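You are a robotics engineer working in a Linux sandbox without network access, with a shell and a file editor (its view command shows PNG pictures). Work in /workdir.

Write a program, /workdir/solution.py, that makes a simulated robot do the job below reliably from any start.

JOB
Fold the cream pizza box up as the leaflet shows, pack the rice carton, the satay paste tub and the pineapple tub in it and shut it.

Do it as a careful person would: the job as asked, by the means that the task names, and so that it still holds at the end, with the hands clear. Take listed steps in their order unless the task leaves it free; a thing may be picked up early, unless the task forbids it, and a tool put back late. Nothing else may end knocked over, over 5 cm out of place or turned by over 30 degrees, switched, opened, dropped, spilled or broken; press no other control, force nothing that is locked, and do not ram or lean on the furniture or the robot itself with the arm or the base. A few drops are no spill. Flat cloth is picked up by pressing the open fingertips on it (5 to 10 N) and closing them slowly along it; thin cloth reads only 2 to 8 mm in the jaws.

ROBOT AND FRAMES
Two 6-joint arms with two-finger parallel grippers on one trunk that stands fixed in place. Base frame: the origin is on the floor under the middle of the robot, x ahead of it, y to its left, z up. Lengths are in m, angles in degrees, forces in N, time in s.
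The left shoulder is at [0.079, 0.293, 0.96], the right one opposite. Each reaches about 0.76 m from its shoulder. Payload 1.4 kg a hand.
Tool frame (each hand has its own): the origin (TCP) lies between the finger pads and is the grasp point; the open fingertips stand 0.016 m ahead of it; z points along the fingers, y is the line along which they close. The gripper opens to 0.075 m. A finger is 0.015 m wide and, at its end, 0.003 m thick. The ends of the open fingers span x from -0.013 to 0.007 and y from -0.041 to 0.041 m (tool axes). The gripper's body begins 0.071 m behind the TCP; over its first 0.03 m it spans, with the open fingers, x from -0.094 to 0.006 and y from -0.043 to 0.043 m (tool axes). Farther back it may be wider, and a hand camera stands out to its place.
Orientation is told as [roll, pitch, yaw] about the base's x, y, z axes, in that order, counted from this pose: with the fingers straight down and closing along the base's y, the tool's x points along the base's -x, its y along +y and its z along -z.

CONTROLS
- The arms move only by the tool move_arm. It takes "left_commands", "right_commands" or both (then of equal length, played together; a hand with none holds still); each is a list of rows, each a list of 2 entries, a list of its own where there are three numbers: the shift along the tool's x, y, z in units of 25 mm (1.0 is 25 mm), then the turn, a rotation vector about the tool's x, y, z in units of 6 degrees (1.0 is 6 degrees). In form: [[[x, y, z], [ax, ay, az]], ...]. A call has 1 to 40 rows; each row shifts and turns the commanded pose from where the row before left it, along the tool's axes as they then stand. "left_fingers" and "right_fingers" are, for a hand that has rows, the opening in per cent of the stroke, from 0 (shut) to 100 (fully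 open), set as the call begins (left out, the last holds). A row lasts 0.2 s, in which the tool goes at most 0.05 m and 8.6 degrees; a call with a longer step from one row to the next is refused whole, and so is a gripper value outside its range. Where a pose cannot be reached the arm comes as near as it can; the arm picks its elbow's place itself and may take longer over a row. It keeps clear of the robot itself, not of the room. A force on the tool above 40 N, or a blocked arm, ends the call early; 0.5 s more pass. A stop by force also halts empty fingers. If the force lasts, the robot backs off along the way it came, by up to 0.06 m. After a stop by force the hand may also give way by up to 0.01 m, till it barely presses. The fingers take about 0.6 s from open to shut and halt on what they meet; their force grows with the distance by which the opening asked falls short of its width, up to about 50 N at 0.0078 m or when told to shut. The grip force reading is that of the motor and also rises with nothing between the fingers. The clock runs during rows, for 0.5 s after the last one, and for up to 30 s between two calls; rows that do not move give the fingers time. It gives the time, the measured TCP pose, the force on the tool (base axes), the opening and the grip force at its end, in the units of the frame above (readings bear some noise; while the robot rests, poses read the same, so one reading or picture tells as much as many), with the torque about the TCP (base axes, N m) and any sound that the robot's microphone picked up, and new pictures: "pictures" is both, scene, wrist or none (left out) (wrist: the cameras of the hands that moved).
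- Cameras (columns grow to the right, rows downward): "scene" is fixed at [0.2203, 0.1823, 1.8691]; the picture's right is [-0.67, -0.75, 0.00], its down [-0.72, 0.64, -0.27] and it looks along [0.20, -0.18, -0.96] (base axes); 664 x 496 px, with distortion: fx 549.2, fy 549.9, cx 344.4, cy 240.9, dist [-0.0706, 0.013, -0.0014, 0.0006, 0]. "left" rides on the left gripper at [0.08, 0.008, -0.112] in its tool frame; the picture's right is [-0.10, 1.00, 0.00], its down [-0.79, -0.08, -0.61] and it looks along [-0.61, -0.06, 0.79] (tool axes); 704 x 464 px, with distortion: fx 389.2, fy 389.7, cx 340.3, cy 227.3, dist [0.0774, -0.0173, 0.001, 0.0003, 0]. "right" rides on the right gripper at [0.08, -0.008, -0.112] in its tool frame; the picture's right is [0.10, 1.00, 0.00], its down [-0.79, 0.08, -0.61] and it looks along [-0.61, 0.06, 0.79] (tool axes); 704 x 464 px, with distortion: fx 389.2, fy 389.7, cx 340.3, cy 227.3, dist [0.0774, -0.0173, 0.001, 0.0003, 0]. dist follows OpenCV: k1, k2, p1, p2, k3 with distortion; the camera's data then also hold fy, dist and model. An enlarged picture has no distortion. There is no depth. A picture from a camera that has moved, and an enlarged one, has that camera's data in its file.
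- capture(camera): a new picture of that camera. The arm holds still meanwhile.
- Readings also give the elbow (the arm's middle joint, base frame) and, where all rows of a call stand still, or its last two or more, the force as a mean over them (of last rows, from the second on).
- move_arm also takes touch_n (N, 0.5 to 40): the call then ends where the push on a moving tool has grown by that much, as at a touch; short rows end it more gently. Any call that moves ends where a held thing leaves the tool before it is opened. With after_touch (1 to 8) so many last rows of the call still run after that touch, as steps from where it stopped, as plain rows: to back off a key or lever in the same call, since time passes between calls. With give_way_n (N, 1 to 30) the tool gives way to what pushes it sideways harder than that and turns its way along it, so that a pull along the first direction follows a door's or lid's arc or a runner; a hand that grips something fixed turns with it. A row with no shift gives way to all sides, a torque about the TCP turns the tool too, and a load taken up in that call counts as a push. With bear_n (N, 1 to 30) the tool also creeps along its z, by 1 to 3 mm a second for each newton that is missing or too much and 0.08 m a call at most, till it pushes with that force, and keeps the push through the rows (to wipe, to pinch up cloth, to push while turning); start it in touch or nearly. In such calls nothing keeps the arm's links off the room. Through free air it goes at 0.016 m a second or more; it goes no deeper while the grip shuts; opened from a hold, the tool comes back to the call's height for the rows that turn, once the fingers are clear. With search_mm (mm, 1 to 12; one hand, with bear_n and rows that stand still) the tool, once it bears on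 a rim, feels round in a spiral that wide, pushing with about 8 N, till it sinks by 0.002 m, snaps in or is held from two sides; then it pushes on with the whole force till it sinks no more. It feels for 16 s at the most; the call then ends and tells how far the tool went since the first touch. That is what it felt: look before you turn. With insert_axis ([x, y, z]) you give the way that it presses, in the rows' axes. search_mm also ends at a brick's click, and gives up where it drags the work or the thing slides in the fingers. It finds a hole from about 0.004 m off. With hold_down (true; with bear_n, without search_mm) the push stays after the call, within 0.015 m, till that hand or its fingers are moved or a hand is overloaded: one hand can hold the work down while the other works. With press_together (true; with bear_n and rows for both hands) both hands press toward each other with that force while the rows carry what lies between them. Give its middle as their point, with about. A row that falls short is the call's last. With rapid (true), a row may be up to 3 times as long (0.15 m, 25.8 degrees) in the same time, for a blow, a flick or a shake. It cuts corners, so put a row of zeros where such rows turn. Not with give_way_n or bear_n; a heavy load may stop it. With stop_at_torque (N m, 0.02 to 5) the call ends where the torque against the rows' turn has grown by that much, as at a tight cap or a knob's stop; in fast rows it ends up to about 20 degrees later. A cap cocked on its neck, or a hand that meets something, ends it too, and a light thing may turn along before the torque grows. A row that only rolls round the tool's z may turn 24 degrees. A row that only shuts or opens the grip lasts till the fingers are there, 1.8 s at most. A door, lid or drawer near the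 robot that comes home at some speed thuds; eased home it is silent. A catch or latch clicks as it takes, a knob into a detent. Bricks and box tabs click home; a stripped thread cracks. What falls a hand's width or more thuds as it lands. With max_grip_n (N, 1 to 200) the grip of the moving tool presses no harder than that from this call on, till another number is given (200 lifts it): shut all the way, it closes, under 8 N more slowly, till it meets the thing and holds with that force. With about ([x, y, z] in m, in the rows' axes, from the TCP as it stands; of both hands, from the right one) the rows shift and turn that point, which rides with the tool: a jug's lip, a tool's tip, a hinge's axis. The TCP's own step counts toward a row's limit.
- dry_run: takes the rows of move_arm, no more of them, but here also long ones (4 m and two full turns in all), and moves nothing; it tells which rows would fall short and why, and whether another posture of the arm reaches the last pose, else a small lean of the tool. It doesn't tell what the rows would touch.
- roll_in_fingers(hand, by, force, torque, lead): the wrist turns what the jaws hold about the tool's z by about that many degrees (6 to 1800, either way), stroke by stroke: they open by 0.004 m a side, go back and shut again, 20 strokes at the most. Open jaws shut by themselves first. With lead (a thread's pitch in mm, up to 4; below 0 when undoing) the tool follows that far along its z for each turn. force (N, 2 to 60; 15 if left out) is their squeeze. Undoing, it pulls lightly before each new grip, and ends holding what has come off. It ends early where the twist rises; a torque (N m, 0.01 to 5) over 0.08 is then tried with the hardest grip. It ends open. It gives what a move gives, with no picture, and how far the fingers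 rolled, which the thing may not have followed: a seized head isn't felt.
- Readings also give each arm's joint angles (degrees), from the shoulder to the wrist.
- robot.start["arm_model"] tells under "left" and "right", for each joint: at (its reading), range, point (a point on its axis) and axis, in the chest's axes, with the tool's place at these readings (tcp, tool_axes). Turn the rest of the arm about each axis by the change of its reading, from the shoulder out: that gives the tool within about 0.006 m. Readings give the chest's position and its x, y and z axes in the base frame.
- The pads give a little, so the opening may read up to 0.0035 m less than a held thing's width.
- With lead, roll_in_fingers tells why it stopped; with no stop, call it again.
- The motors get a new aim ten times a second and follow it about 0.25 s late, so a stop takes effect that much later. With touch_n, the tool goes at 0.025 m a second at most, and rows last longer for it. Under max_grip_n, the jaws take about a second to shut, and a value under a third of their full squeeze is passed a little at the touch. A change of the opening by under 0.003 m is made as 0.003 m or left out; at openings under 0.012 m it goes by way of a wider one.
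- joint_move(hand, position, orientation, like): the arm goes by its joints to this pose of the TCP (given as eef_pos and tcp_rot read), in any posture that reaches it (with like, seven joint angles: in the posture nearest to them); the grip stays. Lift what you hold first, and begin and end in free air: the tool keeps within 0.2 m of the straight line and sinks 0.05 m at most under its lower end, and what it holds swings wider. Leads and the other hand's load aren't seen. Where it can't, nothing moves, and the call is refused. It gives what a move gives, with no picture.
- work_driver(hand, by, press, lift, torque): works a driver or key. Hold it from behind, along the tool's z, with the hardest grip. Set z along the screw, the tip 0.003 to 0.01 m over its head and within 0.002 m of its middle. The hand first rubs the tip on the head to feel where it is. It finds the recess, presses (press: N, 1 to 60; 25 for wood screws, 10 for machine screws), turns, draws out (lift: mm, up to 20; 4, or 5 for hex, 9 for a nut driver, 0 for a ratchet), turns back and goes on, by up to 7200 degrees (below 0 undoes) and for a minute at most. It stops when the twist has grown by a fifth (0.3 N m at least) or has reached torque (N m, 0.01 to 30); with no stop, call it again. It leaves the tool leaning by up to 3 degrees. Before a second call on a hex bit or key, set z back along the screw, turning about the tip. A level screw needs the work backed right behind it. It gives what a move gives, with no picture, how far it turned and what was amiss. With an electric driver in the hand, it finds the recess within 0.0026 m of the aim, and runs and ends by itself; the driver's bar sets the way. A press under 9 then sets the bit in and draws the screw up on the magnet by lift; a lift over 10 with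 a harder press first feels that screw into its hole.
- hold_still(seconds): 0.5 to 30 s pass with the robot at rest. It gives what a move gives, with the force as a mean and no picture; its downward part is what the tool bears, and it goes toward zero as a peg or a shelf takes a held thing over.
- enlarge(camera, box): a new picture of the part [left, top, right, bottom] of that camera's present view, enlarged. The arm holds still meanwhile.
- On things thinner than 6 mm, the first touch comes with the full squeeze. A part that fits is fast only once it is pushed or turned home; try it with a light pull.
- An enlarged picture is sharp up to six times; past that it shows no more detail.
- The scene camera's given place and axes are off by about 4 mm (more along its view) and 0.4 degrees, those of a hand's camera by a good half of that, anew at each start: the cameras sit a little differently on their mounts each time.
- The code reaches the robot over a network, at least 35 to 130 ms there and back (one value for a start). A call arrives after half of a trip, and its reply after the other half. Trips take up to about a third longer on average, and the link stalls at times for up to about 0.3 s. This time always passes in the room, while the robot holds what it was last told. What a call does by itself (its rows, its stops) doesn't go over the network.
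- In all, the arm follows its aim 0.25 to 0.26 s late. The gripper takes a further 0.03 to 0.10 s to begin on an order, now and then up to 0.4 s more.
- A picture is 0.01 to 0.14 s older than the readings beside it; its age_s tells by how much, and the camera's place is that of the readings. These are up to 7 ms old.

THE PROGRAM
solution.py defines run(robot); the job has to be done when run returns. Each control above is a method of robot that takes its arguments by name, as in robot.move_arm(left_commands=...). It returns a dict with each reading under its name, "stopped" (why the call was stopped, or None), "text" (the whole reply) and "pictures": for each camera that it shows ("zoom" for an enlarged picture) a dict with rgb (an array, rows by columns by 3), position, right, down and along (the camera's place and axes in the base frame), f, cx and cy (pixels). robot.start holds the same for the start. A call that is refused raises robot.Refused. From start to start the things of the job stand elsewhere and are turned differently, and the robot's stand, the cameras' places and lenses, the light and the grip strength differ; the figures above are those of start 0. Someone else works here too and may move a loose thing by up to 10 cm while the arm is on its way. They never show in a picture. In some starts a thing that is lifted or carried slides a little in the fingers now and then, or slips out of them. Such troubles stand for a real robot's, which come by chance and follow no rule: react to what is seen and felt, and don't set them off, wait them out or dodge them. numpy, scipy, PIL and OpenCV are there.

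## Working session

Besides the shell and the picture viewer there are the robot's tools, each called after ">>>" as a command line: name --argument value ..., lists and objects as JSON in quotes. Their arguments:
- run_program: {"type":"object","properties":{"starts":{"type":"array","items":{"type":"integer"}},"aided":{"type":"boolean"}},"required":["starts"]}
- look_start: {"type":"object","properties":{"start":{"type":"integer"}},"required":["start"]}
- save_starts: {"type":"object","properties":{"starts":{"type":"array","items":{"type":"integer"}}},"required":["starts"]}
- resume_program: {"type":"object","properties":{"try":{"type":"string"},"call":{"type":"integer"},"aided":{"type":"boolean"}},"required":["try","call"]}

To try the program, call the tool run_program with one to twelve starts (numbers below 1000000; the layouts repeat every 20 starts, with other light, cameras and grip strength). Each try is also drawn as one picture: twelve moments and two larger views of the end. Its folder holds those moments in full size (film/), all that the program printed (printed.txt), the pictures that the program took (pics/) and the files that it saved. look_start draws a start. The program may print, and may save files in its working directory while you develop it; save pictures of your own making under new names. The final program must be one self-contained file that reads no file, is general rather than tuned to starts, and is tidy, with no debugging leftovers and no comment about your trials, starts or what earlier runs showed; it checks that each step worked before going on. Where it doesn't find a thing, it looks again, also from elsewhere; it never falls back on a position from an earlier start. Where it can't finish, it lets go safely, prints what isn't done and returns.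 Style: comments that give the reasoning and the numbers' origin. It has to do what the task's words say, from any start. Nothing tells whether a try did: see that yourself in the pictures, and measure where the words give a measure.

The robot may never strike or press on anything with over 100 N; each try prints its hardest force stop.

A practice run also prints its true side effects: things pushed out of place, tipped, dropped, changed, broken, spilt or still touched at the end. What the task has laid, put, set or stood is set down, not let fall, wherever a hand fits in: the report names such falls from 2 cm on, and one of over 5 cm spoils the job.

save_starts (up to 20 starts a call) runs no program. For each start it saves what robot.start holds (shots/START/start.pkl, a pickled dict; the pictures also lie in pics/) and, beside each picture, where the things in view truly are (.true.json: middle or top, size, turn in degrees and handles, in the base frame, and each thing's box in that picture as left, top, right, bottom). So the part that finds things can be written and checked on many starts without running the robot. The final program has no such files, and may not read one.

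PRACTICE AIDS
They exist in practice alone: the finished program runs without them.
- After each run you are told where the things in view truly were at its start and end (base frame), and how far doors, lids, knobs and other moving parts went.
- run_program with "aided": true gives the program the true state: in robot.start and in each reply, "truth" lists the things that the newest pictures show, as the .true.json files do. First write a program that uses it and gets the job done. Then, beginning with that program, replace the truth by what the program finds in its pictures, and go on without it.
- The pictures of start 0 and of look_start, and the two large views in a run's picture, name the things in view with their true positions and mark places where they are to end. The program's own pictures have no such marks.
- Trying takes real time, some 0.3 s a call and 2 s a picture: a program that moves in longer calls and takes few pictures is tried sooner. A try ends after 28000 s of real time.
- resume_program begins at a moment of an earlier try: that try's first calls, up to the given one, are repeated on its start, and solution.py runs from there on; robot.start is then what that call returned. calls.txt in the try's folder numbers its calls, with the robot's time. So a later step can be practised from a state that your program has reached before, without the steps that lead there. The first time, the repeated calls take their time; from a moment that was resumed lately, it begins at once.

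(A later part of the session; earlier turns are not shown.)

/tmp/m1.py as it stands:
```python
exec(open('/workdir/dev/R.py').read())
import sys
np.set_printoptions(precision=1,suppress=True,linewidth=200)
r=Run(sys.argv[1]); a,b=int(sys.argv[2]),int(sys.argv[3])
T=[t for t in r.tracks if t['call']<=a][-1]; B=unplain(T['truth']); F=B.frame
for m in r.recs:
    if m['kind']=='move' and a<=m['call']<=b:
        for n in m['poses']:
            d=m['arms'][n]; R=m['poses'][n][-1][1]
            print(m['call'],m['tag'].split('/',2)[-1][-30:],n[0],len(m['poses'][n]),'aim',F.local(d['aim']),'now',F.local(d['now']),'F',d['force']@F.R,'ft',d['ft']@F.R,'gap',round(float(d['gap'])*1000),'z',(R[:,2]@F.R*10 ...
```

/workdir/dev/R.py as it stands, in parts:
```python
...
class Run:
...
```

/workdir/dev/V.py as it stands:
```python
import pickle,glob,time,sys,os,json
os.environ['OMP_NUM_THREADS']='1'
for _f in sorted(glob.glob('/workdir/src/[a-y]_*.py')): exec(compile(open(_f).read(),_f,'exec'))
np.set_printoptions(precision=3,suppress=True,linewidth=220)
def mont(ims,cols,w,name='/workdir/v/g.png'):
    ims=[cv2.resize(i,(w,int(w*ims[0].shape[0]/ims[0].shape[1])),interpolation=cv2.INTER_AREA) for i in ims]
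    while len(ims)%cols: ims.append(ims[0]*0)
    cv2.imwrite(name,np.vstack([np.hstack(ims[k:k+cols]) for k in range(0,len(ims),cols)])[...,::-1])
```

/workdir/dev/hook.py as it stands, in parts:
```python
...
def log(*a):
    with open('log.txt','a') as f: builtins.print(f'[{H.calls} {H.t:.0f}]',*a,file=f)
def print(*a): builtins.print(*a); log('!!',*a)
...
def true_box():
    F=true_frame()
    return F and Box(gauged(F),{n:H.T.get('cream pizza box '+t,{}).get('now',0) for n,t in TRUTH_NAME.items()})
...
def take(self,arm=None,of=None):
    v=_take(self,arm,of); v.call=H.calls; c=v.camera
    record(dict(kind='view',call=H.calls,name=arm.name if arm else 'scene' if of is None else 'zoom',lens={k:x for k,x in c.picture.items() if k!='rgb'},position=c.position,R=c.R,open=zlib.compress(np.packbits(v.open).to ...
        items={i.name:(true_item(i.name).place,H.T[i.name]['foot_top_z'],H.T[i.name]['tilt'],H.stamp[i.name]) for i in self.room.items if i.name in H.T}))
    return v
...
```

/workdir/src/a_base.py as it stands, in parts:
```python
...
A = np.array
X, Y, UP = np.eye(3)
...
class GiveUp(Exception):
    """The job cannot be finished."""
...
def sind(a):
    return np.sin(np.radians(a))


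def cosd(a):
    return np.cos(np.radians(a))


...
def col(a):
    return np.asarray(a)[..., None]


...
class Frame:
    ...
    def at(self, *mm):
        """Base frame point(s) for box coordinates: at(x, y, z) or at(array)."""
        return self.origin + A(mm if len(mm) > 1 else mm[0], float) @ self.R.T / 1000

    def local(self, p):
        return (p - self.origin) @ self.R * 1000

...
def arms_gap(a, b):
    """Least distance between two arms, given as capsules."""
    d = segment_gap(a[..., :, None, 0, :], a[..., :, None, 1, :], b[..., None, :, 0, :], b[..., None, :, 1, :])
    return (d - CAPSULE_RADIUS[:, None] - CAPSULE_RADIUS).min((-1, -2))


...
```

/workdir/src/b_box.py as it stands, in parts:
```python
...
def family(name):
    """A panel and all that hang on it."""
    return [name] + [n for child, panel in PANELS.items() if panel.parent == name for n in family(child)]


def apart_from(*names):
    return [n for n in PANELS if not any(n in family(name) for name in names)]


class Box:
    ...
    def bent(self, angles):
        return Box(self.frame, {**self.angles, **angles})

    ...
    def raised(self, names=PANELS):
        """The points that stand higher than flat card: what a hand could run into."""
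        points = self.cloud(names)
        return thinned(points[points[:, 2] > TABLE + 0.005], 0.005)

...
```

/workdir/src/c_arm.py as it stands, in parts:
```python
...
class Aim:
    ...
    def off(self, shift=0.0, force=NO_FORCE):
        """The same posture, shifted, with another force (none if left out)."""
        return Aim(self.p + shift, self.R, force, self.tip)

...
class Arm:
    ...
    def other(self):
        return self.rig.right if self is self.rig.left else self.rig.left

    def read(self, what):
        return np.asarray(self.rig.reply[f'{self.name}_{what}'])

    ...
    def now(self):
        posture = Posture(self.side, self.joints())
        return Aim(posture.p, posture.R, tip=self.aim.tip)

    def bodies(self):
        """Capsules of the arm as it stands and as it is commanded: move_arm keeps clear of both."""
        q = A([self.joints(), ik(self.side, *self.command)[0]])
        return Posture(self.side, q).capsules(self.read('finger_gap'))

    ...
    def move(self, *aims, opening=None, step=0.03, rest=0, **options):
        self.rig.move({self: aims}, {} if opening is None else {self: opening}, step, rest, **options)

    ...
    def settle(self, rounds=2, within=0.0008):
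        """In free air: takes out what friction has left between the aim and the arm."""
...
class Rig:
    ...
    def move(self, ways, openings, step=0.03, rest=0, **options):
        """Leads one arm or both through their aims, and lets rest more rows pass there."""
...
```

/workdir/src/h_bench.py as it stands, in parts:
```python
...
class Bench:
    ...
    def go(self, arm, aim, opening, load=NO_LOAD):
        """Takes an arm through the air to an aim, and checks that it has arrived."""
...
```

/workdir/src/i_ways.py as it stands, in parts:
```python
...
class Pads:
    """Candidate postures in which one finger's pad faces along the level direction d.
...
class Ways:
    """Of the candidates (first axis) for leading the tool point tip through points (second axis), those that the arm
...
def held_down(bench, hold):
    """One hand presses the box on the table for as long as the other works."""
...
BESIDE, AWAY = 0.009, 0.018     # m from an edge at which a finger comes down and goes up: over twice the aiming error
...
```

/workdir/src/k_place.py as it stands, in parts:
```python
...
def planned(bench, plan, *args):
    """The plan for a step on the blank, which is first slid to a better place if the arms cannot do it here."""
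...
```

View /workdir/v/g.png

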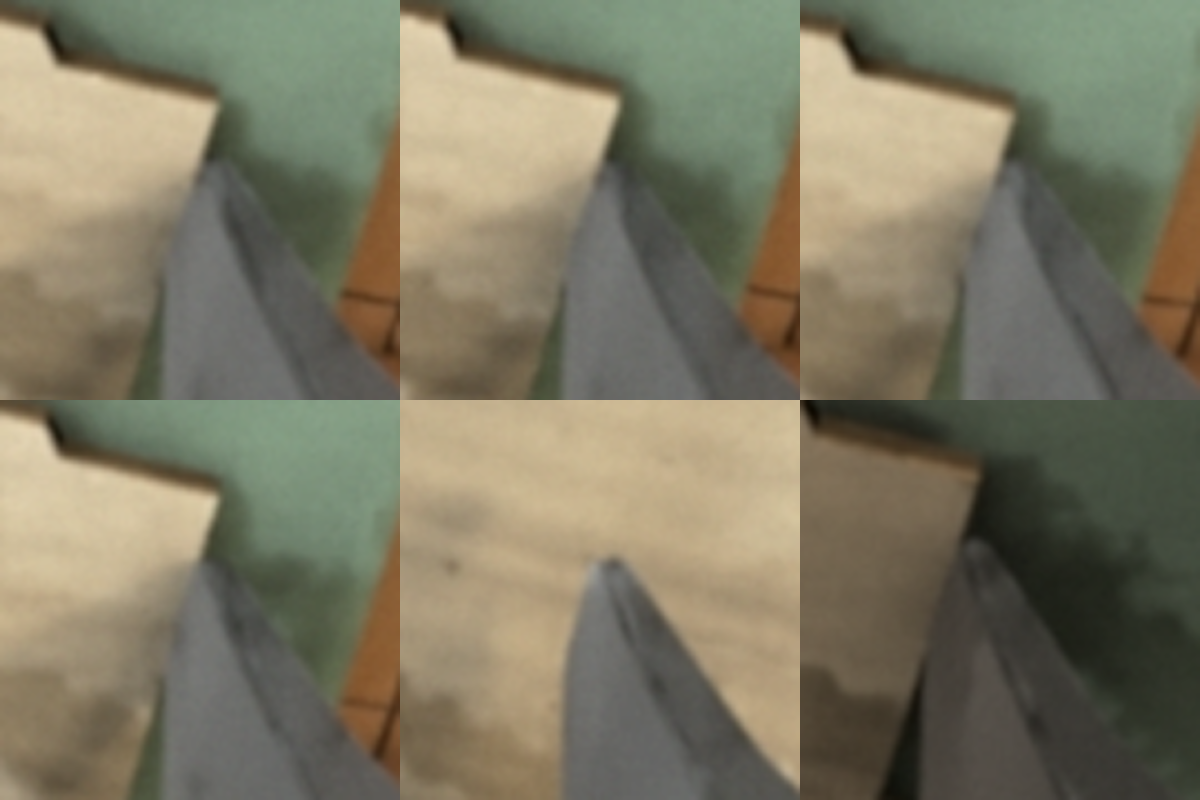

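```bash
cd /workdir; cat > /tmp/x1.py <<'E'

def lift_front(bench):
    way, hold, sprung = planned(bench, plan_front)
    out = -bench.box.frame.ex; box=bench.box; frame=box.frame; arm=way.arm
    angles=A([0,2,4,7,11.]); lifted=box.bent({'front':angles,'top':.47*angles,'inner':.39*angles})
    with held_down(bench, hold):
      for tilt,lean,push,y,down in [(13,15,5,-165,2),(13,0,5,-172,2),(13,30,5,-172,2),(6,15,5,-172,2),(6,0,5,-172,2),(0,0,5,-172,2),(0,15,5,-172,2),(22,15,5,-172,2),(22,0,5,-172,2),(30,0,5,-172,2),(13,15,8,-172,2),(13,15,3,-172,2),(13,15,5,-172,5),(13,15,5,-172,2)]:
        pads=Pads(-out,.07,(tilt,),(lean,))
        forces = -push * out + (frame.ey * col(sind(angles)) + UP * col(cosd(angles))) * col(angles / 4)
        W=Ways(arm, bench.room, pads.R, pads.tip, lifted.at('inner', (-76.5, y, 1)), forces, 0, 0.07, 0.03 * UP + BESIDE * out,(1, 0.04 * UP + AWAY * out), box.raised(apart_from('front')), 0.014, 0.002)
        ok=[k for k in range(len(W.cost)) if arms_gap(W.bodies[k,0][:,None],arm.other.bodies()).min()>.004]
        if not ok: log(tilt,lean,'no'); continue
        w=W[ok[0]]; aim=w.aims[0]
        bench.go(arm,w.hover,w.opening); arm.move(aim.off(BESIDE * out + 0.008 * UP)); arm.settle()
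        arm.move(aim.off(BESIDE * out), aim.off(BESIDE * out, -down*UP), step=0.003); z0=frame.local(arm.now().point)
        arm.move(aim.off(force=aim.force -down*UP), step=0.004); z1=frame.local(arm.now().point); f1=arm.read('ft_force')@frame.R
        arm.move(*w.aims[1:],step=.008); bench.take(); B=true_box()
        log('   .',(tilt,lean,push,y,down),z0.round(1),z1.round(1),f1.round(1),'->',frame.local(arm.now().point).round(),[round(B[n],1) for n in family('front')])
        arm.move(w.aims[2].off(),w.aims[1].off(AWAY*out),w.exit,step=.02)
    raise GiveUp('x')
E
dev/mk cheat=1 from=065_start0:402 extra=/tmp/x1.py
```

```text
2550 lines
```

>>> resume_program --try "065_start0" --call 402 --aided true

```text
start 0: the program ran to its end; ended at 753 s after 106 calls; force stops 0; side effects: none; picture: runs/067_start0/film.png
truly, at the start (base frame, m): cream pizza box middle [0.525, 0.201, 0.742], turned 5.0 degrees; rice carton middle [0.539, -0.101, 0.764], turned -34.0 degrees; cream pizza box inside top [0.525, 0.203, 0.743], turned 5.0 degrees; satay paste tub middle [0.441, -0.244, 0.765], turned -34.0 degrees; pineapple tub middle [0.489, -0.174, 0.765], turned -34.0 degrees; cream pizza box left side middle [0.422, 0.191, 0.742], turned to -0.0 degrees (shut 90.0, open 0.0); cream pizza box left front ear middle [0.432, 0.08, 0.742], turned to 0.0 degrees (shut 90.0, open 0.0); cream pizza box left back ear middle [0.412, 0.3, 0.742], turned to -0.0 degrees (shut 90.0, open 0.0); cream pizza box front wall middle [0.535, 0.092, 0.742], turned to -0.0 degrees (shut 90.0, open 0.0); cream pizza box back wall middle [0.515, 0.31, 0.742], turned to -0.0 degrees (shut 90.0, open 0.0); cream pizza box wall top middle [0.538, 0.066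, 0.742], turned to 0.0 degrees (shut 90.0, open 0.0); cream pizza box left lid wing middle [0.411, 0.408, 0.741], turned to 0.0 degrees (shut 90.0, open 0.0); cream pizza box inner wall middle [0.54, 0.041, 0.742], turned to 0.0 degrees (shut 90.0, open 0.0); cream pizza box lid middle [0.506, 0.413, 0.741], turned to 0.0 degrees (shut 90.0, open 0.0); cream pizza box right side middle [0.629, 0.211, 0.742], turned to -0.0 degrees (shut 90.0, open 0.0); cream pizza box right front ear middle [0.639, 0.099, 0.742], turned to 0.0 degrees (shut 90.0, open 0.0)
truly, at the end (base frame, m): cream pizza box middle [0.418, 0.158, 0.741], turned -5.0 degrees; rice carton middle [0.539, -0.101, 0.764], turned -34.0 degrees; cream pizza box inside top [0.418, 0.159, 0.743], turned -5.0 degrees; satay paste tub middle [0.441, -0.244, 0.765], turned -34.0 degrees; pineapple tub middle [0.489, -0.174, 0.765], turned -34.0 degrees; cream pizza box left side middle [0.333, 0.165, 0.764], turned to 81.9 degrees (shut 90.0, open 0.0); cream pizza box left front ear middle [0.354, 0.078, 0.768], turned to 87.7 degrees (shut 90.0, open 0.0); cream pizza box inner wall middle [0.404, -0.002, 0.742], turned to 0.9 degrees (shut 90.0, open 0.0); cream pizza box wall top middle [0.406, 0.023, 0.742], turned to 0.6 degrees (shut 90.0, open 0.0); cream pizza box left back ear middle [0.366, 0.246, 0.767], turned to 88.9 degrees (shut 90.0, open 0.0); cream pizza box front wall middle [0.408, 0.049, 0.742], turned to 0.0 degrees (shut 90.0, open 0.0); cream pizza box right front ear middle [0.47, 0.068, 0.771], turned to 87.1 degrees (shut 90.0, open 0.0); cream pizza box right side middle [0.505, 0.15, 0.763], turned to 75.1 degrees (shut 90.0, open 0.0); cream pizza box back wall middle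 [0.427, 0.267, 0.742], turned to 1.2 degrees (shut 90.0, open 0.0); cream pizza box right back ear middle [0.487, 0.234, 0.77], turned to 91.9 degrees (shut 90.0, open 0.0); rice kit board middle [0.489, -0.174, 0.744], turned -34.0 degrees
truly, parts that move: cream pizza box left side turns from 90 (shut) to 0 (open) degrees: -0 at the start, -0 to 81.9 on the way, 81.9 at the end; cream pizza box left front ear turns from 90 (shut) to 0 (open) degrees: 0 at the start, 0 to 87.8 on the way, 87.7 at the end; cream pizza box left back ear turns from 90 (shut) to 0 (open) degrees: -0 at the start, -0 to 89.1 on the way, 88.9 at the end; cream pizza box front wall turns from 90 (shut) to 0 (open) degrees: -0 at the start, -0 to 9.5 on the way, 0 at the end; cream pizza box back wall turns from 90 (shut) to 0 (open) degrees: -0 at the start, -0 to 1.2 on the way, 1.2 at the end; cream pizza box wall top turns from 90 (shut) to 0 (open) degrees: 0 at the start, -0.1 to 3.5 on the way, 0.6 at the end; cream pizza box left lid wing turns from 90 (shut) to 0 (open) degrees: 0 at the start, 0 to 1.2 on the way, 1.2 at the end; cream pizza box inner wall turns from 90 (shut) to 0 (open) degrees: 0 at the start, -0.1 to 2.5 on the way, 0.9 at the end
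```

```bash
cd /workdir; grep -v mem runs/067_start0/log.txt | head -16 | cut -c1-220
```

```text
[402 597] STAGE fold_tray
[418 621]    . (13, 15, 5, -165, 2) [ -84.7 -164.7    3.4] [ -76.  -164.1    3.2] [-7.2 -2.5  5. ] -> [ -45. -148.   32.] [0.0, 0.0, -0.1]
[419 624] 13 0 no
[427 635]    . (13, 30, 5, -172, 2) [ -84.3 -172.     3.7] [ -74.8 -175.4    3.3] [-6.  -2.2  3.8] -> [ -73. -173.   21.] [7.9, 3.2, 2.5]
[436 648]    . (6, 15, 5, -172, 2) [ -85.7 -173.9    2.9] [ -75.1 -172.9    2.7] [-5.  -0.4  2.8] -> [ -45. -153.   33.] [0.0, 0.9, 1.1]
[437 650] 6 0 no
[437 650] 0 0 no
[445 661]    . (0, 15, 5, -172, 2) [ -85.9 -172.6    4.8] [ -74.3 -173.3    4.3] [-4.   0.9  4.7] -> [ -42. -153.   30.] [0.0, -0.1, -0.0]
[453 673]    . (22, 15, 5, -172, 2) [ -86.  -170.7    4.3] [ -75.2 -175.     4.2] [-4.5 -2.   4.2] -> [ -73. -173.   21.] [7.7, 3.1, 2.3]
[462 685]    . (22, 0, 5, -172, 2) [ -86.3 -173.3    4.2] [ -74.9 -174.9    4.2] [-6.5 -2.   4.7] -> [ -74. -173.   21.] [9.0, 3.2, 2.3]
[471 697]    . (30, 0, 5, -172, 2) [ -86.3 -173.1    5. ] [ -75.4 -172.5    5.2] [-5.4 -1.   2.6] -> [ -74. -171.   23.] [9.5, 3.5, 2.4]
[480 711]    . (13, 15, 8, -172, 2) [ -86.2 -172.1    3.7] [ -68.5 -174.5    3.3] [-7.8 -3.7  4.1] -> [ -27. -153.   40.] [-0.0, 0.7, 1.0]
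[489 723]    . (13, 15, 3, -172, 2) [ -84.5 -171.8    3.5] [ -70.6 -171.5    3.2] [-3.  -1.9  4. ] -> [ -53. -156.   31.] [0.1, 0.7, 1.0]
[498 736]    . (13, 15, 5, -172, 5) [ -86.7 -170.7    3.2] [ -81.6 -173.4    3.3] [-7.5 -2.   8.2] -> [ -43. -153.   35.] [0.1, 0.6, 0.9]
[506 748]    . (13, 15, 5, -172, 2) [ -86.  -170.9    3.3] [ -68.6 -172.7    3.6] [-3.7  0.2  2.6] -> [ -41. -153.   37.] [0.0, 0.6, 0.9]
[508 752] Traceback (most recent call last):
```

```bash
cd /workdir; python3 -c "import mujoco" 2>&1 | tail -1; cat > /tmp/x1.py <<'E'

def lift_front(bench):
    way, hold, sprung = planned(bench, plan_front)
    arm=way.arm
    with held_down(bench, hold):
      for tilt,lean,push,y,down in [(t,l,5,-172,2) for t in (17,22,28,35,43) for l in (0,15,30,42)]+[(26,15,3.5,-172,2),(26,15,7,-172,2),(26,0,7,-172,2),(26,30,7,-172,2),(26,15,5,-172,0),(26,15,5,-160,2),(8,30,5,-172,2),(8,42,5,-172,2),(13,15,5,-172,2)]:
        out = -bench.box.frame.ex; box=bench.box; frame=box.frame
        angles=A([0,2,4,7,11.,16]); g=np.minimum(angles,14); lifted=box.bent({'front':angles,'top':.47*g,'inner':.39*g})
        pads=Pads(-out,.07,(tilt,),(lean,))
        forces = -push * out + (frame.ey * col(sind(angles)) + UP * col(cosd(angles))) * col(np.minimum(3.1,angles / 4))
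        W=Ways(arm, bench.room, pads.R, pads.tip, lifted.at('inner', (-76.5, y, 1)), forces, 0, 0.07, 0.03 * UP + BESIDE * out,(1, 0.04 * UP + AWAY * out), box.raised(apart_from('front')), 0.014, 0.002)
        ok=[k for k in range(len(W.cost)) if arms_gap(W.bodies[k,0][:,None],arm.other.bodies()).min()>.004]
        if not ok: log(tilt,lean,'no'); continue
        w=W[ok[0]]; aim=w.aims[0]
        bench.go(arm,w.hover,w.opening); arm.move(aim.off(BESIDE * out + 0.008 * UP)); arm.settle()
        arm.move(aim.off(BESIDE * out), aim.off(BESIDE * out, -down*UP), step=0.003); z0=frame.local(arm.now().point)
        arm.move(aim.off(force=aim.force -down*UP), step=0.004); z1=frame.local(arm.now().point); f1=arm.read('ft_force')@frame.R
        arm.move(*w.aims[1:],step=.008); bench.take(); B=true_box()
        log('   .',(tilt,lean,push,y,down),z0.round(1),z1.round(1),f1.round(1),'->',frame.local(arm.now().point).round(),[round(B[n],1) for n in family('front')],round(B.frame.place[2],1))
        arm.move(w.aims[2].off(),w.aims[1].off(AWAY*out),w.exit,step=.02); bench.take(); bench.box=true_box()
    raise GiveUp('x')
E
dev/mk cheat=1 from=065_start0:402 extra=/tmp/x1.py
```

```text
2551 lines
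```

>>> resume_program --try "065_start0" --call 402 --aided true

```text
start 0: the program ran to its end; ended at 1488 s after 625 calls; force stops 2, the hardest at 40 N; side effects: none; picture: runs/068_start0/film.png
truly, at the start (base frame, m): cream pizza box middle [0.525, 0.201, 0.742], turned 5.0 degrees; rice carton middle [0.539, -0.101, 0.764], turned -34.0 degrees; cream pizza box inside top [0.525, 0.203, 0.743], turned 5.0 degrees; satay paste tub middle [0.441, -0.244, 0.765], turned -34.0 degrees; pineapple tub middle [0.489, -0.174, 0.765], turned -34.0 degrees; cream pizza box left side middle [0.422, 0.191, 0.742], turned to -0.0 degrees (shut 90.0, open 0.0); cream pizza box left front ear middle [0.432, 0.08, 0.742], turned to 0.0 degrees (shut 90.0, open 0.0); cream pizza box left back ear middle [0.412, 0.3, 0.742], turned to -0.0 degrees (shut 90.0, open 0.0); cream pizza box front wall middle [0.535, 0.092, 0.742], turned to -0.0 degrees (shut 90.0, open 0.0); cream pizza box back wall middle [0.515, 0.31, 0.742], turned to -0.0 degrees (shut 90.0, open 0.0); cream pizza box wall top middle [0.538, 0.066, 0.742], turned to 0.0 degrees (shut 90.0, open 0.0); cream pizza box left lid wing middle [0.411, 0.408, 0.741], turned to 0.0 degrees (shut 90.0, open 0.0); cream pizza box inner wall middle [0.54, 0.041, 0.742], turned to 0.0 degrees (shut 90.0, open 0.0); cream pizza box lid middle [0.506, 0.413, 0.741], turned to 0.0 degrees (shut 90.0, open 0.0); cream pizza box right side middle [0.629, 0.211, 0.742], turned to -0.0 degrees (shut 90.0, open 0.0); cream pizza box right front ear middle [0.639, 0.099, 0.742], turned to 0.0 degrees (shut 90.0, open 0.0)
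truly, at the end (base frame, m): cream pizza box middle [0.414, 0.164, 0.741], turned 9.0 degrees; rice carton middle [0.539, -0.101, 0.764], turned -34.0 degrees; cream pizza box inside top [0.413, 0.166, 0.743], turned 9.0 degrees; satay paste tub middle [0.441, -0.244, 0.765], turned -34.0 degrees; pineapple tub middle [0.489, -0.174, 0.765], turned -34.0 degrees; cream pizza box left back ear middle [0.342, 0.238, 0.767], turned to 88.4 degrees (shut 90.0, open 0.0); cream pizza box back wall middle [0.397, 0.272, 0.742], turned to 1.3 degrees (shut 90.0, open 0.0); cream pizza box left front ear middle [0.371, 0.072, 0.768], turned to 87.1 degrees (shut 90.0, open 0.0); cream pizza box left lid wing middle [0.287, 0.363, 0.742], turned to 0.5 degrees (shut 90.0, open 0.0); cream pizza box left side middle [0.33, 0.151, 0.764], turned to 81.6 degrees (shut 90.0, open 0.0); cream pizza box lid middle [0.381, 0.375, 0.742], turned to -1.6 degrees (shut 90.0, open 0.0); cream pizza box right back ear middle [0.463, 0.255, 0.77], turned to 91.4 degrees (shut 90.0, open 0.0); cream pizza box wall top middle [0.434, 0.03, 0.742], turned to -0.1 degrees (shut 90.0, open 0.0); cream pizza box front wall middle [0.43, 0.056, 0.742], turned to 0.0 degrees (shut 90.0, open 0.0); cream pizza box inner wall middle [0.438, 0.005, 0.742], turned to 0.1 degrees (shut 90.0, open 0.0); cream pizza box right front ear middle [0.486, 0.089, 0.771], turned to 86.5 degrees (shut 90.0, open 0.0)
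truly, parts that move: cream pizza box left side turns from 90 (shut) to 0 (open) degrees: -0 at the start, -0 to 81.9 on the way, 81.6 at the end; cream pizza box left front ear turns from 90 (shut) to 0 (open) degrees: 0 at the start, 0 to 87.8 on the way, 87.1 at the end; cream pizza box left back ear turns from 90 (shut) to 0 (open) degrees: -0 at the start, -0 to 89.1 on the way, 88.4 at the end; cream pizza box front wall turns from 90 (shut) to 0 (open) degrees: -0 at the start, -1 to 12.9 on the way, 0 at the end; cream pizza box back wall turns from 90 (shut) to 0 (open) degrees: -0 at the start, -0 to 1.4 on the way, 1.3 at the end; cream pizza box wall top turns from 90 (shut) to 0 (open) degrees: 0 at the start, -0.2 to 6.2 on the way, -0.1 at the end; cream pizza box left lid wing turns from 90 (shut) to 0 (open) degrees: 0 at the start, 0 to 1.2 on the way, 0.5 at the end; cream pizza box inner wall turns from 90 (shut) to 0 (open) degrees: 0 at the start, 0 to 5.1 on the way, 0.1 at the end
folding the front: stopped in row 10 (right hand): the force on the tool passed its limit at 40 N (the readings are from after the stop); the commanded pose is now the measured one
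folding the front: stopped in row 10 (right hand): the arm was blocked (hand on something outside); the commanded pose is now the measured one
folding the front: stopped in row 10 (right hand): the arm was blocked (hand on something outside); the commanded pose is now the measured one
folding the front: stopped in row 7 (right hand): the force on the tool passed its limit at 40 N (the readings are from after the stop); the commanded pose is now the measured one
```

```bash
cd /workdir; grep -v mem runs/068_start0/log.txt | head -32 | cut -c1-220 | sed 's/  */ /g'
```

```text
[402 597] STAGE fold_tray
[418 622] . (17, 0, 5, -172, 2) [ -84.8 -170.7 3.7] [ -75.9 -174.1 3.8] [-5.3 -1.2 3.1] -> [ -53. -157. 44.] [-0.0, 0.8, 1.0] -7.8
[427 634] . (17, 15, 5, -172, 2) [ -85.4 -170.9 3.7] [ -75.3 -172.8 4. ] [-5. -1.2 1.6] -> [ -73. -169. 28.] [12.0, 5.2, 4.1] -7.8
[437 648] . (17, 30, 5, -172, 2) [ -87.2 -171.8 3.9] [ -74.5 -175.4 3.8] [-5.8 -1.5 4.8] -> [ -73. -172. 28.] [10.5, 5.1, 4.2] -7.5
[447 662] . (17, 42, 5, -172, 2) [ -85.8 -172.4 3.9] [ -75.2 -175.4 3.5] [-5.4 -2.6 4.5] -> [ -73. -171. 29.] [11.1, 5.9, 4.8] -7.5
[457 676] . (22, 0, 5, -172, 2) [ -85.6 -172.5 3.9] [ -75.5 -173.4 4.5] [-6. -2.4 2.5] -> [ -51. -155. 45.] [-0.0, 0.9, 1.1] -7.3
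[467 689] . (22, 15, 5, -172, 2) [ -86.9 -171.3 4.4] [ -75.5 -173.1 4.4] [-5.8 -1.7 3.1] -> [ -74. -169. 31.] [12.4, 5.4, 4.3] -7.1
[477 703] . (22, 30, 5, -172, 2) [ -86.8 -173.9 3.8] [ -75.5 -176.5 4.1] [-6.6 -3.5 7. ] -> [ -73. -173. 28.] [10.0, 5.2, 4.3] -7.0
[485 714] ~ fold_tray/lift_front/play stopped in row 10 (right hand): the force on the tool passed its limit at 40 N (the readings are from after the stop); the commanded pose is now the measured one []
[485 714] !! folding the front: stopped in row 10 (right hand): the force on the tool passed its limit at 40 N (the readings are from after the stop); the commanded pose is now the measured one
[497 727] true [ 0.413 0.16 -7.129 0. ] L-2 s-82 fe-88 be-89 s+75 fe+87 be+92
[513 749] . (17, 0, 5, -172, 2) [ -86.1 -170.9 3.5] [ -75.4 -171.1 4.1] [-4.8 1.3 3.6] -> [ -54. -157. 43.] [-0.0, 0.9, 1.1] -6.5
[522 761] . (17, 15, 5, -172, 2) [ -85.8 -171.5 3.7] [ -76.3 -174. 4. ] [-5.8 -1.6 4.6] -> [ -74. -170. 28.] [11.8, 5.5, 4.4] -6.5
[532 775] . (17, 30, 5, -172, 2) [ -86.8 -172. 3.5] [ -74.8 -175. 3.6] [-5.9 -2.1 5.3] -> [ -73. -171. 28.] [11.0, 5.5, 4.4] -6.3
[540 788] . (17, 42, 5, -172, 2) [ -85.6 -172.3 3.7] [ -74.6 -175.3 3.5] [-5.1 -2.1 4.7] -> [ -72. -171. 30.] [11.9, 5.9, 4.8] -6.1
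[550 802] . (22, 0, 5, -172, 2) [ -85.3 -171.5 4.1] [ -75.8 -170.1 4.4] [-6.1 -0.9 5.1] -> [ -50. -156. 44.] [-0.0, 0.8, 1.1] -5.9
[559 815] . (22, 15, 5, -172, 2) [ -85.8 -171.1 4.2] [ -75.5 -172.5 4.1] [-5.4 -0.6 5.3] -> [ -73. -169. 29.] [11.5, 5.3, 4.2] -5.6
[569 829] . (22, 30, 5, -172, 2) [ -85.5 -171.2 4.1] [ -75.8 -173.7 4. ] [-5.2 -2.2 7.1] -> [ -73. -170. 30.] [11.1, 5.8, 4.7] -5.4
[578 843] . (22, 42, 5, -172, 2) [ -86.9 -170.6 4.1] [ -75.2 -174. 4.1] [-5. -2. 4.4] -> [ -73. -170. 30.] [11.6, 5.8, 4.8] -5.4
[587 856] . (28, 0, 5, -172, 2) [ -85. -171.8 4.7] [ -75.9 -171.5 5. ] [-5.3 -0.1 3.1] -> [ -53. -157. 46.] [-0.0, 0.8, 1.0] -5.1
[597 870] . (28, 15, 5, -172, 2) [ -86.5 -172.6 4.4] [ -75.6 -175.9 4.9] [-5.7 -2.5 5. ] -> [ -51. -152. 51.] [-0.0, 0.7, 0.9] -4.8
[607 885] . (28, 30, 5, -172, 2) [ -84.6 -171.2 4.4] [ -75.7 -174.6 4.4] [-8. -3.2 9.9] -> [ -73. -171. 30.] [11.1, 5.5, 4.5] -4.4
[617 899] . (28, 42, 5, -172, 2) [ -85.5 -172. 4.4] [ -75.6 -174.2 4.5] [-6. -2.3 4. ] -> [ -73. -170. 30.] [11.3, 5.8, 4.7] -4.1
[627 913] . (35, 0, 5, -172, 2) [ -85.6 -173.4 4.8] [ -76.6 -173.6 5.5] [-6.7 0.3 4.5] -> [ -53. -153. 49.] [-0.0, 0.8, 1.1] -3.7
[637 926] . (35, 15, 5, -172, 2) [ -86. -172.7 4.8] [ -76.5 -175. 5.2] [-7. -1.5 5.3] -> [ -54. -148. 54.] [-0.0, 0.7, 0.9] -3.6
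[647 941] . (35, 30, 5, -172, 2) [ -86.4 -171.4 4.5] [ -74.5 -173.6 6.9] [-8.7 -4.1 8.3] -> [ -40. -149. 63.] [0.0, -0.1, 0.1] -3.2
[657 955] . (35, 42, 5, -172, 2) [ -85.1 -171.7 4.7] [ -75.3 -173.6 5.7] [-8.8 -4.6 9.2] -> [ -37. -149. 69.] [0.0, -0.1, 0.1] -3.2
[666 968] . (43, 0, 5, -172, 2) [ -85. -173.7 5.3] [ -76.7 -173.6 5.8] [-6. -1.4 4.5] -> [ -52. -156. 50.] [0.0, -0.1, 0.1] -3.0
[676 981] . (43, 15, 5, -172, 2) [ -85.8 -172.5 5.2] [ -74.5 -175.2 5.6] [-7.6 0.1 6. ] -> [ -49. -153. 56.] [0.0, -0.1, 0.0] -2.2
[686 996] . (43, 30, 5, -172, 2) [ -85.9 -171.7 4.9] [ -74.8 -174.4 6.5] [-9.1 -4.8 10. ] -> [ -44. -151. 65.] [0.0, -0.1, 0.1] -1.8
[696 1010] . (43, 42, 5, -172, 2) [ -85.2 -169.9 5.1] [ -75. -168.2 5.1] [-4.8 -0.8 4.9] -> [ -40. -150. 73.] [0.0, -0.2, 0.1] -1.2
[705 1023] . (26, 15, 3.5, -172, 2) [ -87. -173.1 4.1] [ -76. -174.3 4.7] [-4.4 -0.6 2.3] -> [ -53. -149. 50.] [-0.0, 0.7, 0.9] -1.0
```

```bash
cd /workdir; grep -v mem runs/068_start0/log.txt | tail -n +33 | cut -c1-220 | sed 's/  */ /g' | sed -E 's/\[ ?-8[0-9.]+ -1[0-9.]+ [0-9.]+ ?\] //' | cut -c1-130 | head -50; python3 /tmp/m1.py 068_start0 478 488 | cut -c1-190
```

```text
[715 1037] . (26, 15, 7, -172, 2) [ -74.9 -173.8 4.7] [-7.3 -2. 4. ] -> [ -38. -148. 59.] [0.0, 0.6, 0.8] 0.6
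[724 1050] . (26, 0, 7, -172, 2) [ -75.3 -172.9 4.7] [-8.1 -2.7 4.6] -> [ -45. -153. 45.] [0.3, 0.5, 0.8] 1.7
[732 1066] ~ fold_tray/lift_front/play stopped in row 10 (right hand): the arm was blocked (hand on something outside); the comman
[732 1066] !! folding the front: stopped in row 10 (right hand): the arm was blocked (hand on something outside); the commanded po
[744 1080] true [0.412 0.168 3.871 0. ] s-82 fe-87 be-89 s+75 fe+87 be+92
[759 1103] . (17, 0, 5, -172, 2) [ -76.6 -170.6 3.5] [-5.1 -0.8 2.2] -> [ -53. -154. 41.] [0.2, 0.5, 0.8] 3.8
[769 1116] . (17, 15, 5, -172, 2) [ -75.3 -173.6 3.2] [-6.5 -1.7 1.9] -> [ -73. -170. 29.] [12.1, 5.3, 4.2] 4.2
[778 1130] . (17, 30, 5, -172, 2) [ -75. -174.4 3.4] [-3.4 -1.7 4. ] -> [ -73. -170. 30.] [12.2, 6.1, 4.9] 4.3
[788 1144] . (17, 42, 5, -172, 2) [ -75. -175.9 2.7] [-5.6 -3.6 3.4] -> [ -73. -172. 28.] [10.9, 5.7, 4.7] 4.8
[798 1159] . (22, 0, 5, -172, 2) [ -76.6 -170.2 4.1] [-5.9 -1. 4.1] -> [ -47. -153. 49.] [0.0, 0.8, 1.1] 5.0
[808 1173] . (22, 15, 5, -172, 2) [ -75.1 -174.5 3.5] [-5.5 -1.2 5.7] -> [ -73. -171. 28.] [11.5, 5.2, 4.1] 5.2
[817 1188] ~ fold_tray/lift_front/play stopped in row 10 (right hand): the arm was blocked (hand on something outside); the comman
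[817 1188] !! folding the front: stopped in row 10 (right hand): the arm was blocked (hand on something outside); the commanded po
[829 1202] true [0.411 0.168 5.871 0. ] L-2 s-82 fe-87 be-89 s+75 fe+87 be+92
[845 1224] . (17, 0, 5, -172, 2) [ -75.7 -171.4 3.5] [-6.9 -1.3 2.7] -> [ -45. -153. 46.] [-0.0, 0.9, 1.0] 6.0
[855 1238] . (17, 15, 5, -172, 2) [ -74.8 -174.6 3.5] [-5. 0.4 4.8] -> [ -73. -171. 29.] [12.2, 5.4, 4.3] 6.0
[864 1252] . (17, 30, 5, -172, 2) [ -74.6 -176.4 3. ] [-5.7 -1.5 2.4] -> [ -73. -172. 31.] [12.1, 6.2, 5.0] 6.2
[874 1266] . (17, 42, 5, -172, 2) [ -75.1 -176.5 2.5] [-5.9 -1.3 3. ] -> [ -74. -172. 29.] [11.5, 6.2, 5.1] 6.5
[883 1281] . (22, 0, 5, -172, 2) [ -76. -171.9 4. ] [-5.1 0.8 2.4] -> [ -42. -151. 51.] [0.1, 0.8, 1.1] 6.5
[892 1294] . (22, 15, 5, -172, 2) [ -75.1 -173.3 3.8] [-5.2 -0.8 2.5] -> [ -73. -169. 31.] [12.9, 5.7, 4.5] 6.9
[901 1308] . (22, 30, 5, -172, 2) [ -75.6 -175.7 3.2] [-6.4 -2.6 4.7] -> [ -74. -172. 29.] [11.2, 5.5, 4.5] 6.9
[911 1322] . (22, 42, 5, -172, 2) [ -75.3 -176.2 2.9] [-6.7 -2.7 5.6] -> [ -74. -172. 27.] [10.5, 5.5, 4.5] 7.2
[921 1337] . (28, 0, 5, -172, 2) [ -77. -172.5 4.5] [-5.5 -1.6 2.4] -> [ -47. -151. 54.] [0.1, 0.8, 1.0] 7.4
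[930 1350] . (28, 15, 5, -172, 2) [ -75.4 -174.5 4.5] [-6.1 -1.4 3.4] -> [ -47. -151. 55.] [0.1, 0.5, 0.7] 7.5
[940 1364] . (28, 30, 5, -172, 2) [ -75.4 -175.9 4.1] [-7.2 -3. 4.4] -> [ -73. -172. 31.] [11.6, 6.2, 5.1] 7.7
[950 1379] . (28, 42, 5, -172, 2) [ -48.5 -176.8 12.6] [-0.7 -0.7 0.1] -> [ -28. -157. 69.] [0.0, -0.0, 0.0] 7.7
[960 1394] . (35, 0, 5, -172, 2) [ -76.6 -173.7 4.9] [-6.7 -0.7 2.9] -> [ -44. -150. 55.] [0.0, -0.0, 0.0] 7.9
[969 1406] . (35, 15, 5, -172, 2) [ -75.5 -175.8 4.8] [-7. -1.7 4.1] -> [ -37. -150. 63.] [0.0, -0.1, 0.0] 8.3
[977 1419] . (35, 30, 5, -172, 2) [ -51.9 -174.8 15. ] [-1.9 -0.3 0.9] -> [ -31. -153. 73.] [0.0, -0.1, 0.0] 8.3
[987 1434] . (35, 42, 5, -172, 2) [ -75.1 -176.3 4.7] [-10.1 -4.7 10. ] -> [ -30. -157. 74.] [0.0, -0.1, 0.0] 8.4
[997 1448] . (43, 0, 5, -172, 2) [ -76.2 -172.5 6.7] [-6.9 -1.6 3.1] -> [ -47. -152. 57.] [0.0, -0.1, 0.1] 8.6
[1007 1462] . (43, 15, 5, -172, 2) [ -74.8 -174.2 7.3] [-7.9 -1.3 6.4] -> [ -41. -150. 66.] [0.0, -0.1, 0.1] 8.6
[1015 1473] ~ fold_tray/lift_front/play stopped in row 7 (right hand): the force on the tool passed its limit at 40 N (the reading
[1015 1473] !! folding the front: stopped in row 7 (right hand): the force on the tool passed its limit at 40 N (the readings are 
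[1027 1487] true [0.409 0.167 8.871 0. ] L-2 s-82 fe-87 be-88 s+75 fe+86 be+91
[1027 1487] Traceback (most recent call last):
 File "solution.py", line 2523, in run
 save(bench); log('STAGE',STAGES[H.stage].__name__); STAGES[H.stage](bench)
 ~~~~~~~~~~~~~~~^^^^^^^
 File "solution.py", line 2366, in fold_tray
 bend_to(bench, 'front', 28, 22, lift_front)
 ~~~~~~~^^^^^^^^^^^^^^^^^^^^^^^^^^^^^^^^^^^^
 File "solution.py", line 2345, in bend_to
 insist(bench, f'folding the {crease}', lambda: step(bench, *args), lambda: bench.box[crease] > least,
 ~~~~~~^^^^^^^^^^^^^^^^^^^^^^^^^^^^^^^^^^^^^^^^^^^^^^^^^^^^^^^^^^^^^^^^^^^^^^^^^^^^^^^^^^^^^^^^^^^^^^^
 lambda: bench.box[crease] > fair)
 ^^^^^^^^^^^^^^^^^^^^^^^^^^^^^^^^^
 File "solution.py", line 2341, in insist
 raise GiveUp(what)
<run_path>.GiveUp: folding the frontTraceback (most recent call last):
  File "/tmp/m1.py", line 5, in <module>
    T=[t for t in r.tracks if t['call']<=a][-1]; B=unplain(T['truth']); F=B.frame
      ~~~~~~~~~~~~~~~~~~~~~~~~~~~~~~~~~~~~~^^^^
IndexError: list index out of range
```

```bash
cd /workdir; sed -i "s/^T=.*/B=unplain([v for v in r.recs if v['kind']=='view' and v['call']<=a and v['truth']][-1]['truth']); F=B.frame/" /tmp/m1.py; cp /tmp/m1.py dev/mv.py; python3 dev/mv.py 068_start0 483 487 | cut -c1-190;  python3 dev/mv.py 068_start0 815 818 | cut -c1-190; python3 - <<'E'
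exec(open('/workdir/dev/R.py').read())
r=Run('068')
for m in r.recs:
    if m['kind']=='move' and m['text']: print(m['call'],m['text'][:700].replace('\n',' | ')); 
E
```

```text
483 settle/play r 1 aim [ -85.5 -172.     9. ] now [ -85.4 -171.8    9.9] F [0. 0. 0.] ft [-0.4 -0.5  0.2] gap 70 z [ 3.1  6.8 -6.6] x [ 3.3 -7.3 -6. ]
484 play r 8 aim [ -85.5 -172.     1. ] now [ -86.8 -172.     3.9] F [ 0.  0. -2.] ft [-1.3 -3.5  6.8] gap 70 z [ 3.   6.5 -6.9] x [ 3.1 -7.5 -5.8]
485 play r 12 aim [ -76.5 -172.     1. ] now [ -79.3 -173.     4.8] F [ 5.  0. -2.] ft [ 0.   0.5 -0.1] gap 70 z [ 4.1  6.5 -6.3] x [ 3.3 -7.6 -5.6]
486 play l 1 aim [-36.9 -29.    8.8] now [-36.4 -25.8   6.9] F [0. 0. 0.] ft [-0.3  0.6 -0.4] gap 0 z [-0.1 -5.3 -8.5] x [-10.   -0.2   0.2]
487 play l 6 aim [-36.2 -13.1  64.3] now [-39.1 -11.6  56.2] F [0. 0. 0.] ft [ 2.4 -0.7 -1.1] gap 0 z [-0.1 -5.3 -8.5] x [-10.   -0.2   0.2]
815 play r 7 aim [ -85.5 -172.     1. ] now [ -86.5 -171.2    3.4] F [ 0.  0. -2.] ft [-2.3 -2.   6.6] gap 70 z [ 3.5  4.9 -8. ] x [ 2.5 -8.7 -4.2]
816 play r 13 aim [ -76.5 -172.     1. ] now [ -74.7 -174.5    3.7] F [ 5.  0. -2.] ft [-4.4 -0.8  1.9] gap 71 z [ 4.7  5.  -7.3] x [ 2.8 -8.7 -4.1]
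817 play r 10 aim [ -76.5 -166.    31.9] now [ -83.9 -174.1   25.1] F [5.  0.9 3. ] ft [-0.7  0.3  0.3] gap 70 z [ 5.2  5.6 -6.5] x [ 3.3 -8.3 -4.5]
818 play l 1 aim [-33.1 -30.5   9.4] now [-31.9 -27.3   7.4] F [0. 0. 0.] ft [-0.3 -0.9 -0.1] gap 0 z [ 0.1 -5.3 -8.5] x [-8.8  4.  -2.6]
485 t: 713.9 | left_eef_pos: [0.379, 0.1404, 0.7623] | left_tcp_rot: [-31.8, 1.2, -5.4] | left_ft_force: [0.8, 0.0, 0.3] | left_moment: [-0.01, 0.04, 0.03] | left_finger_gap: 0.0 | left_grip_force: 34.4 | left_joint angles: [11.6, 42.7, 0.0, 105.7, 28.9, 58.3, 7.3] | left_elbow: [0.2548, 0.2601, 1.1542] | right_eef_pos: [0.3492, -0.004, 0.7811] | right_tcp_rot: [-34.6, -37.3, 107.7] | right_ft_force: [0.1, 0.5, -0.1] | right_moment: [-0.01, -0.01, 0.02] | right_finger_gap: 0.0698 | right_grip_force: 0.1 | right_joint angles: [46.1, 27.9, 0.0, 140.3, -36.5, 80.3, -45.2] | right_elbow: [0.1601, -0.1968, 1.1929] | right joints allow a turn about the tool's z of: [170.0, -70.0] | chest position: [-0.0001, -0.0, 0.9599] | chest axes: [[1
732 t: 1065.5 | left_eef_pos: [0.3821, 0.1415, 0.7621] | left_tcp_rot: [-31.6, 0.8, -4.2] | left_ft_force: [0.2, 0.0, 0.1] | left_moment: [-0.03, 0.04, 0.01] | left_finger_gap: 0.0 | left_grip_force: 36.9 | left_joint angles: [11.3, 42.4, 0.0, 106.1, 27.9, 58.6, 8.3] | left_elbow: [0.2538, 0.261, 1.155] | right_eef_pos: [0.3727, -0.0041, 0.8053] | right_tcp_rot: [-32.8, -23.6, 109.1] | right_ft_force: [0.0, 0.2, 0.5] | right_moment: [-0.01, 0.07, -0.04] | right_finger_gap: 0.0698 | right_grip_force: 0.1 | right_joint angles: [47.2, 24.9, 0.0, 128.1, -12.5, 87.6, -54.0] | right_elbow: [0.149, -0.204, 1.199] | right joints allow a turn about the tool's z of: [180.0, -60.0] | chest position: [-0.0001, -0.0, 0.9599] | chest axes: [[1.0,
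817 t: 1188.0 | left_eef_pos: [0.3846, 0.1403, 0.7636] | left_tcp_rot: [-28.6, -15.0, -19.6] | left_ft_force: [0.8, 0.5, -0.6] | left_moment: [-0.02, -0.04, 0.0] | left_finger_gap: 0.0 | left_grip_force: 35.3 | left_joint angles: [13.6, 36.7, 0.0, 113.7, 17.9, 60.1, -6.7] | left_elbow: [0.2329, 0.2581, 1.1719] | right_eef_pos: [0.3807, -0.0028, 0.8014] | right_tcp_rot: [-27.7, -24.9, 110.9] | right_ft_force: [-0.7, 0.2, 0.3] | right_moment: [-0.02, 0.04, 0.01] | right_finger_gap: 0.0698 | right_grip_force: 0.0 | right_joint angles: [44.2, 26.9, 0.0, 123.0, -5.5, 80.9, -57.5] | right_elbow: [0.1599, -0.203, 1.195] | right joints allow a turn about the tool's z of: [180.0, -60.0] | chest position: [-0.0001, -0.0, 0.9599] | chest axes:
1015 t: 1472.6 | left_eef_pos: [0.4173, 0.1435, 0.7631] | left_tcp_rot: [-29.1, -14.7, -17.3] | left_ft_force: [0.2, -0.2, -0.3] | left_moment: [-0.05, 0.02, 0.01] | left_finger_gap: 0.0 | left_grip_force: 38.5 | left_joint angles: [11.8, 41.4, 0.0, 105.0, 22.0, 59.7, -6.1] | left_elbow: [0.2499, 0.2601, 1.158] | right_eef_pos: [0.3773, -0.0097, 0.7935] | right_tcp_rot: [-51.7, -18.0, 122.9] | right_ft_force: [-0.3, 0.1, -0.1] | right_moment: [0.0, 0.02, 0.0] | right_finger_gap: 0.0698 | right_grip_force: 0.0 | right_joint angles: [48.4, 31.4, 0.0, 142.1, -47.4, 91.5, -66.4] | right_elbow: [0.1648, -0.1821, 1.1849] | right joints allow a turn about the tool's z of: [190.0, -50.0] | chest position: [-0.0001, -0.0, 0.9599] | chest axes
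```

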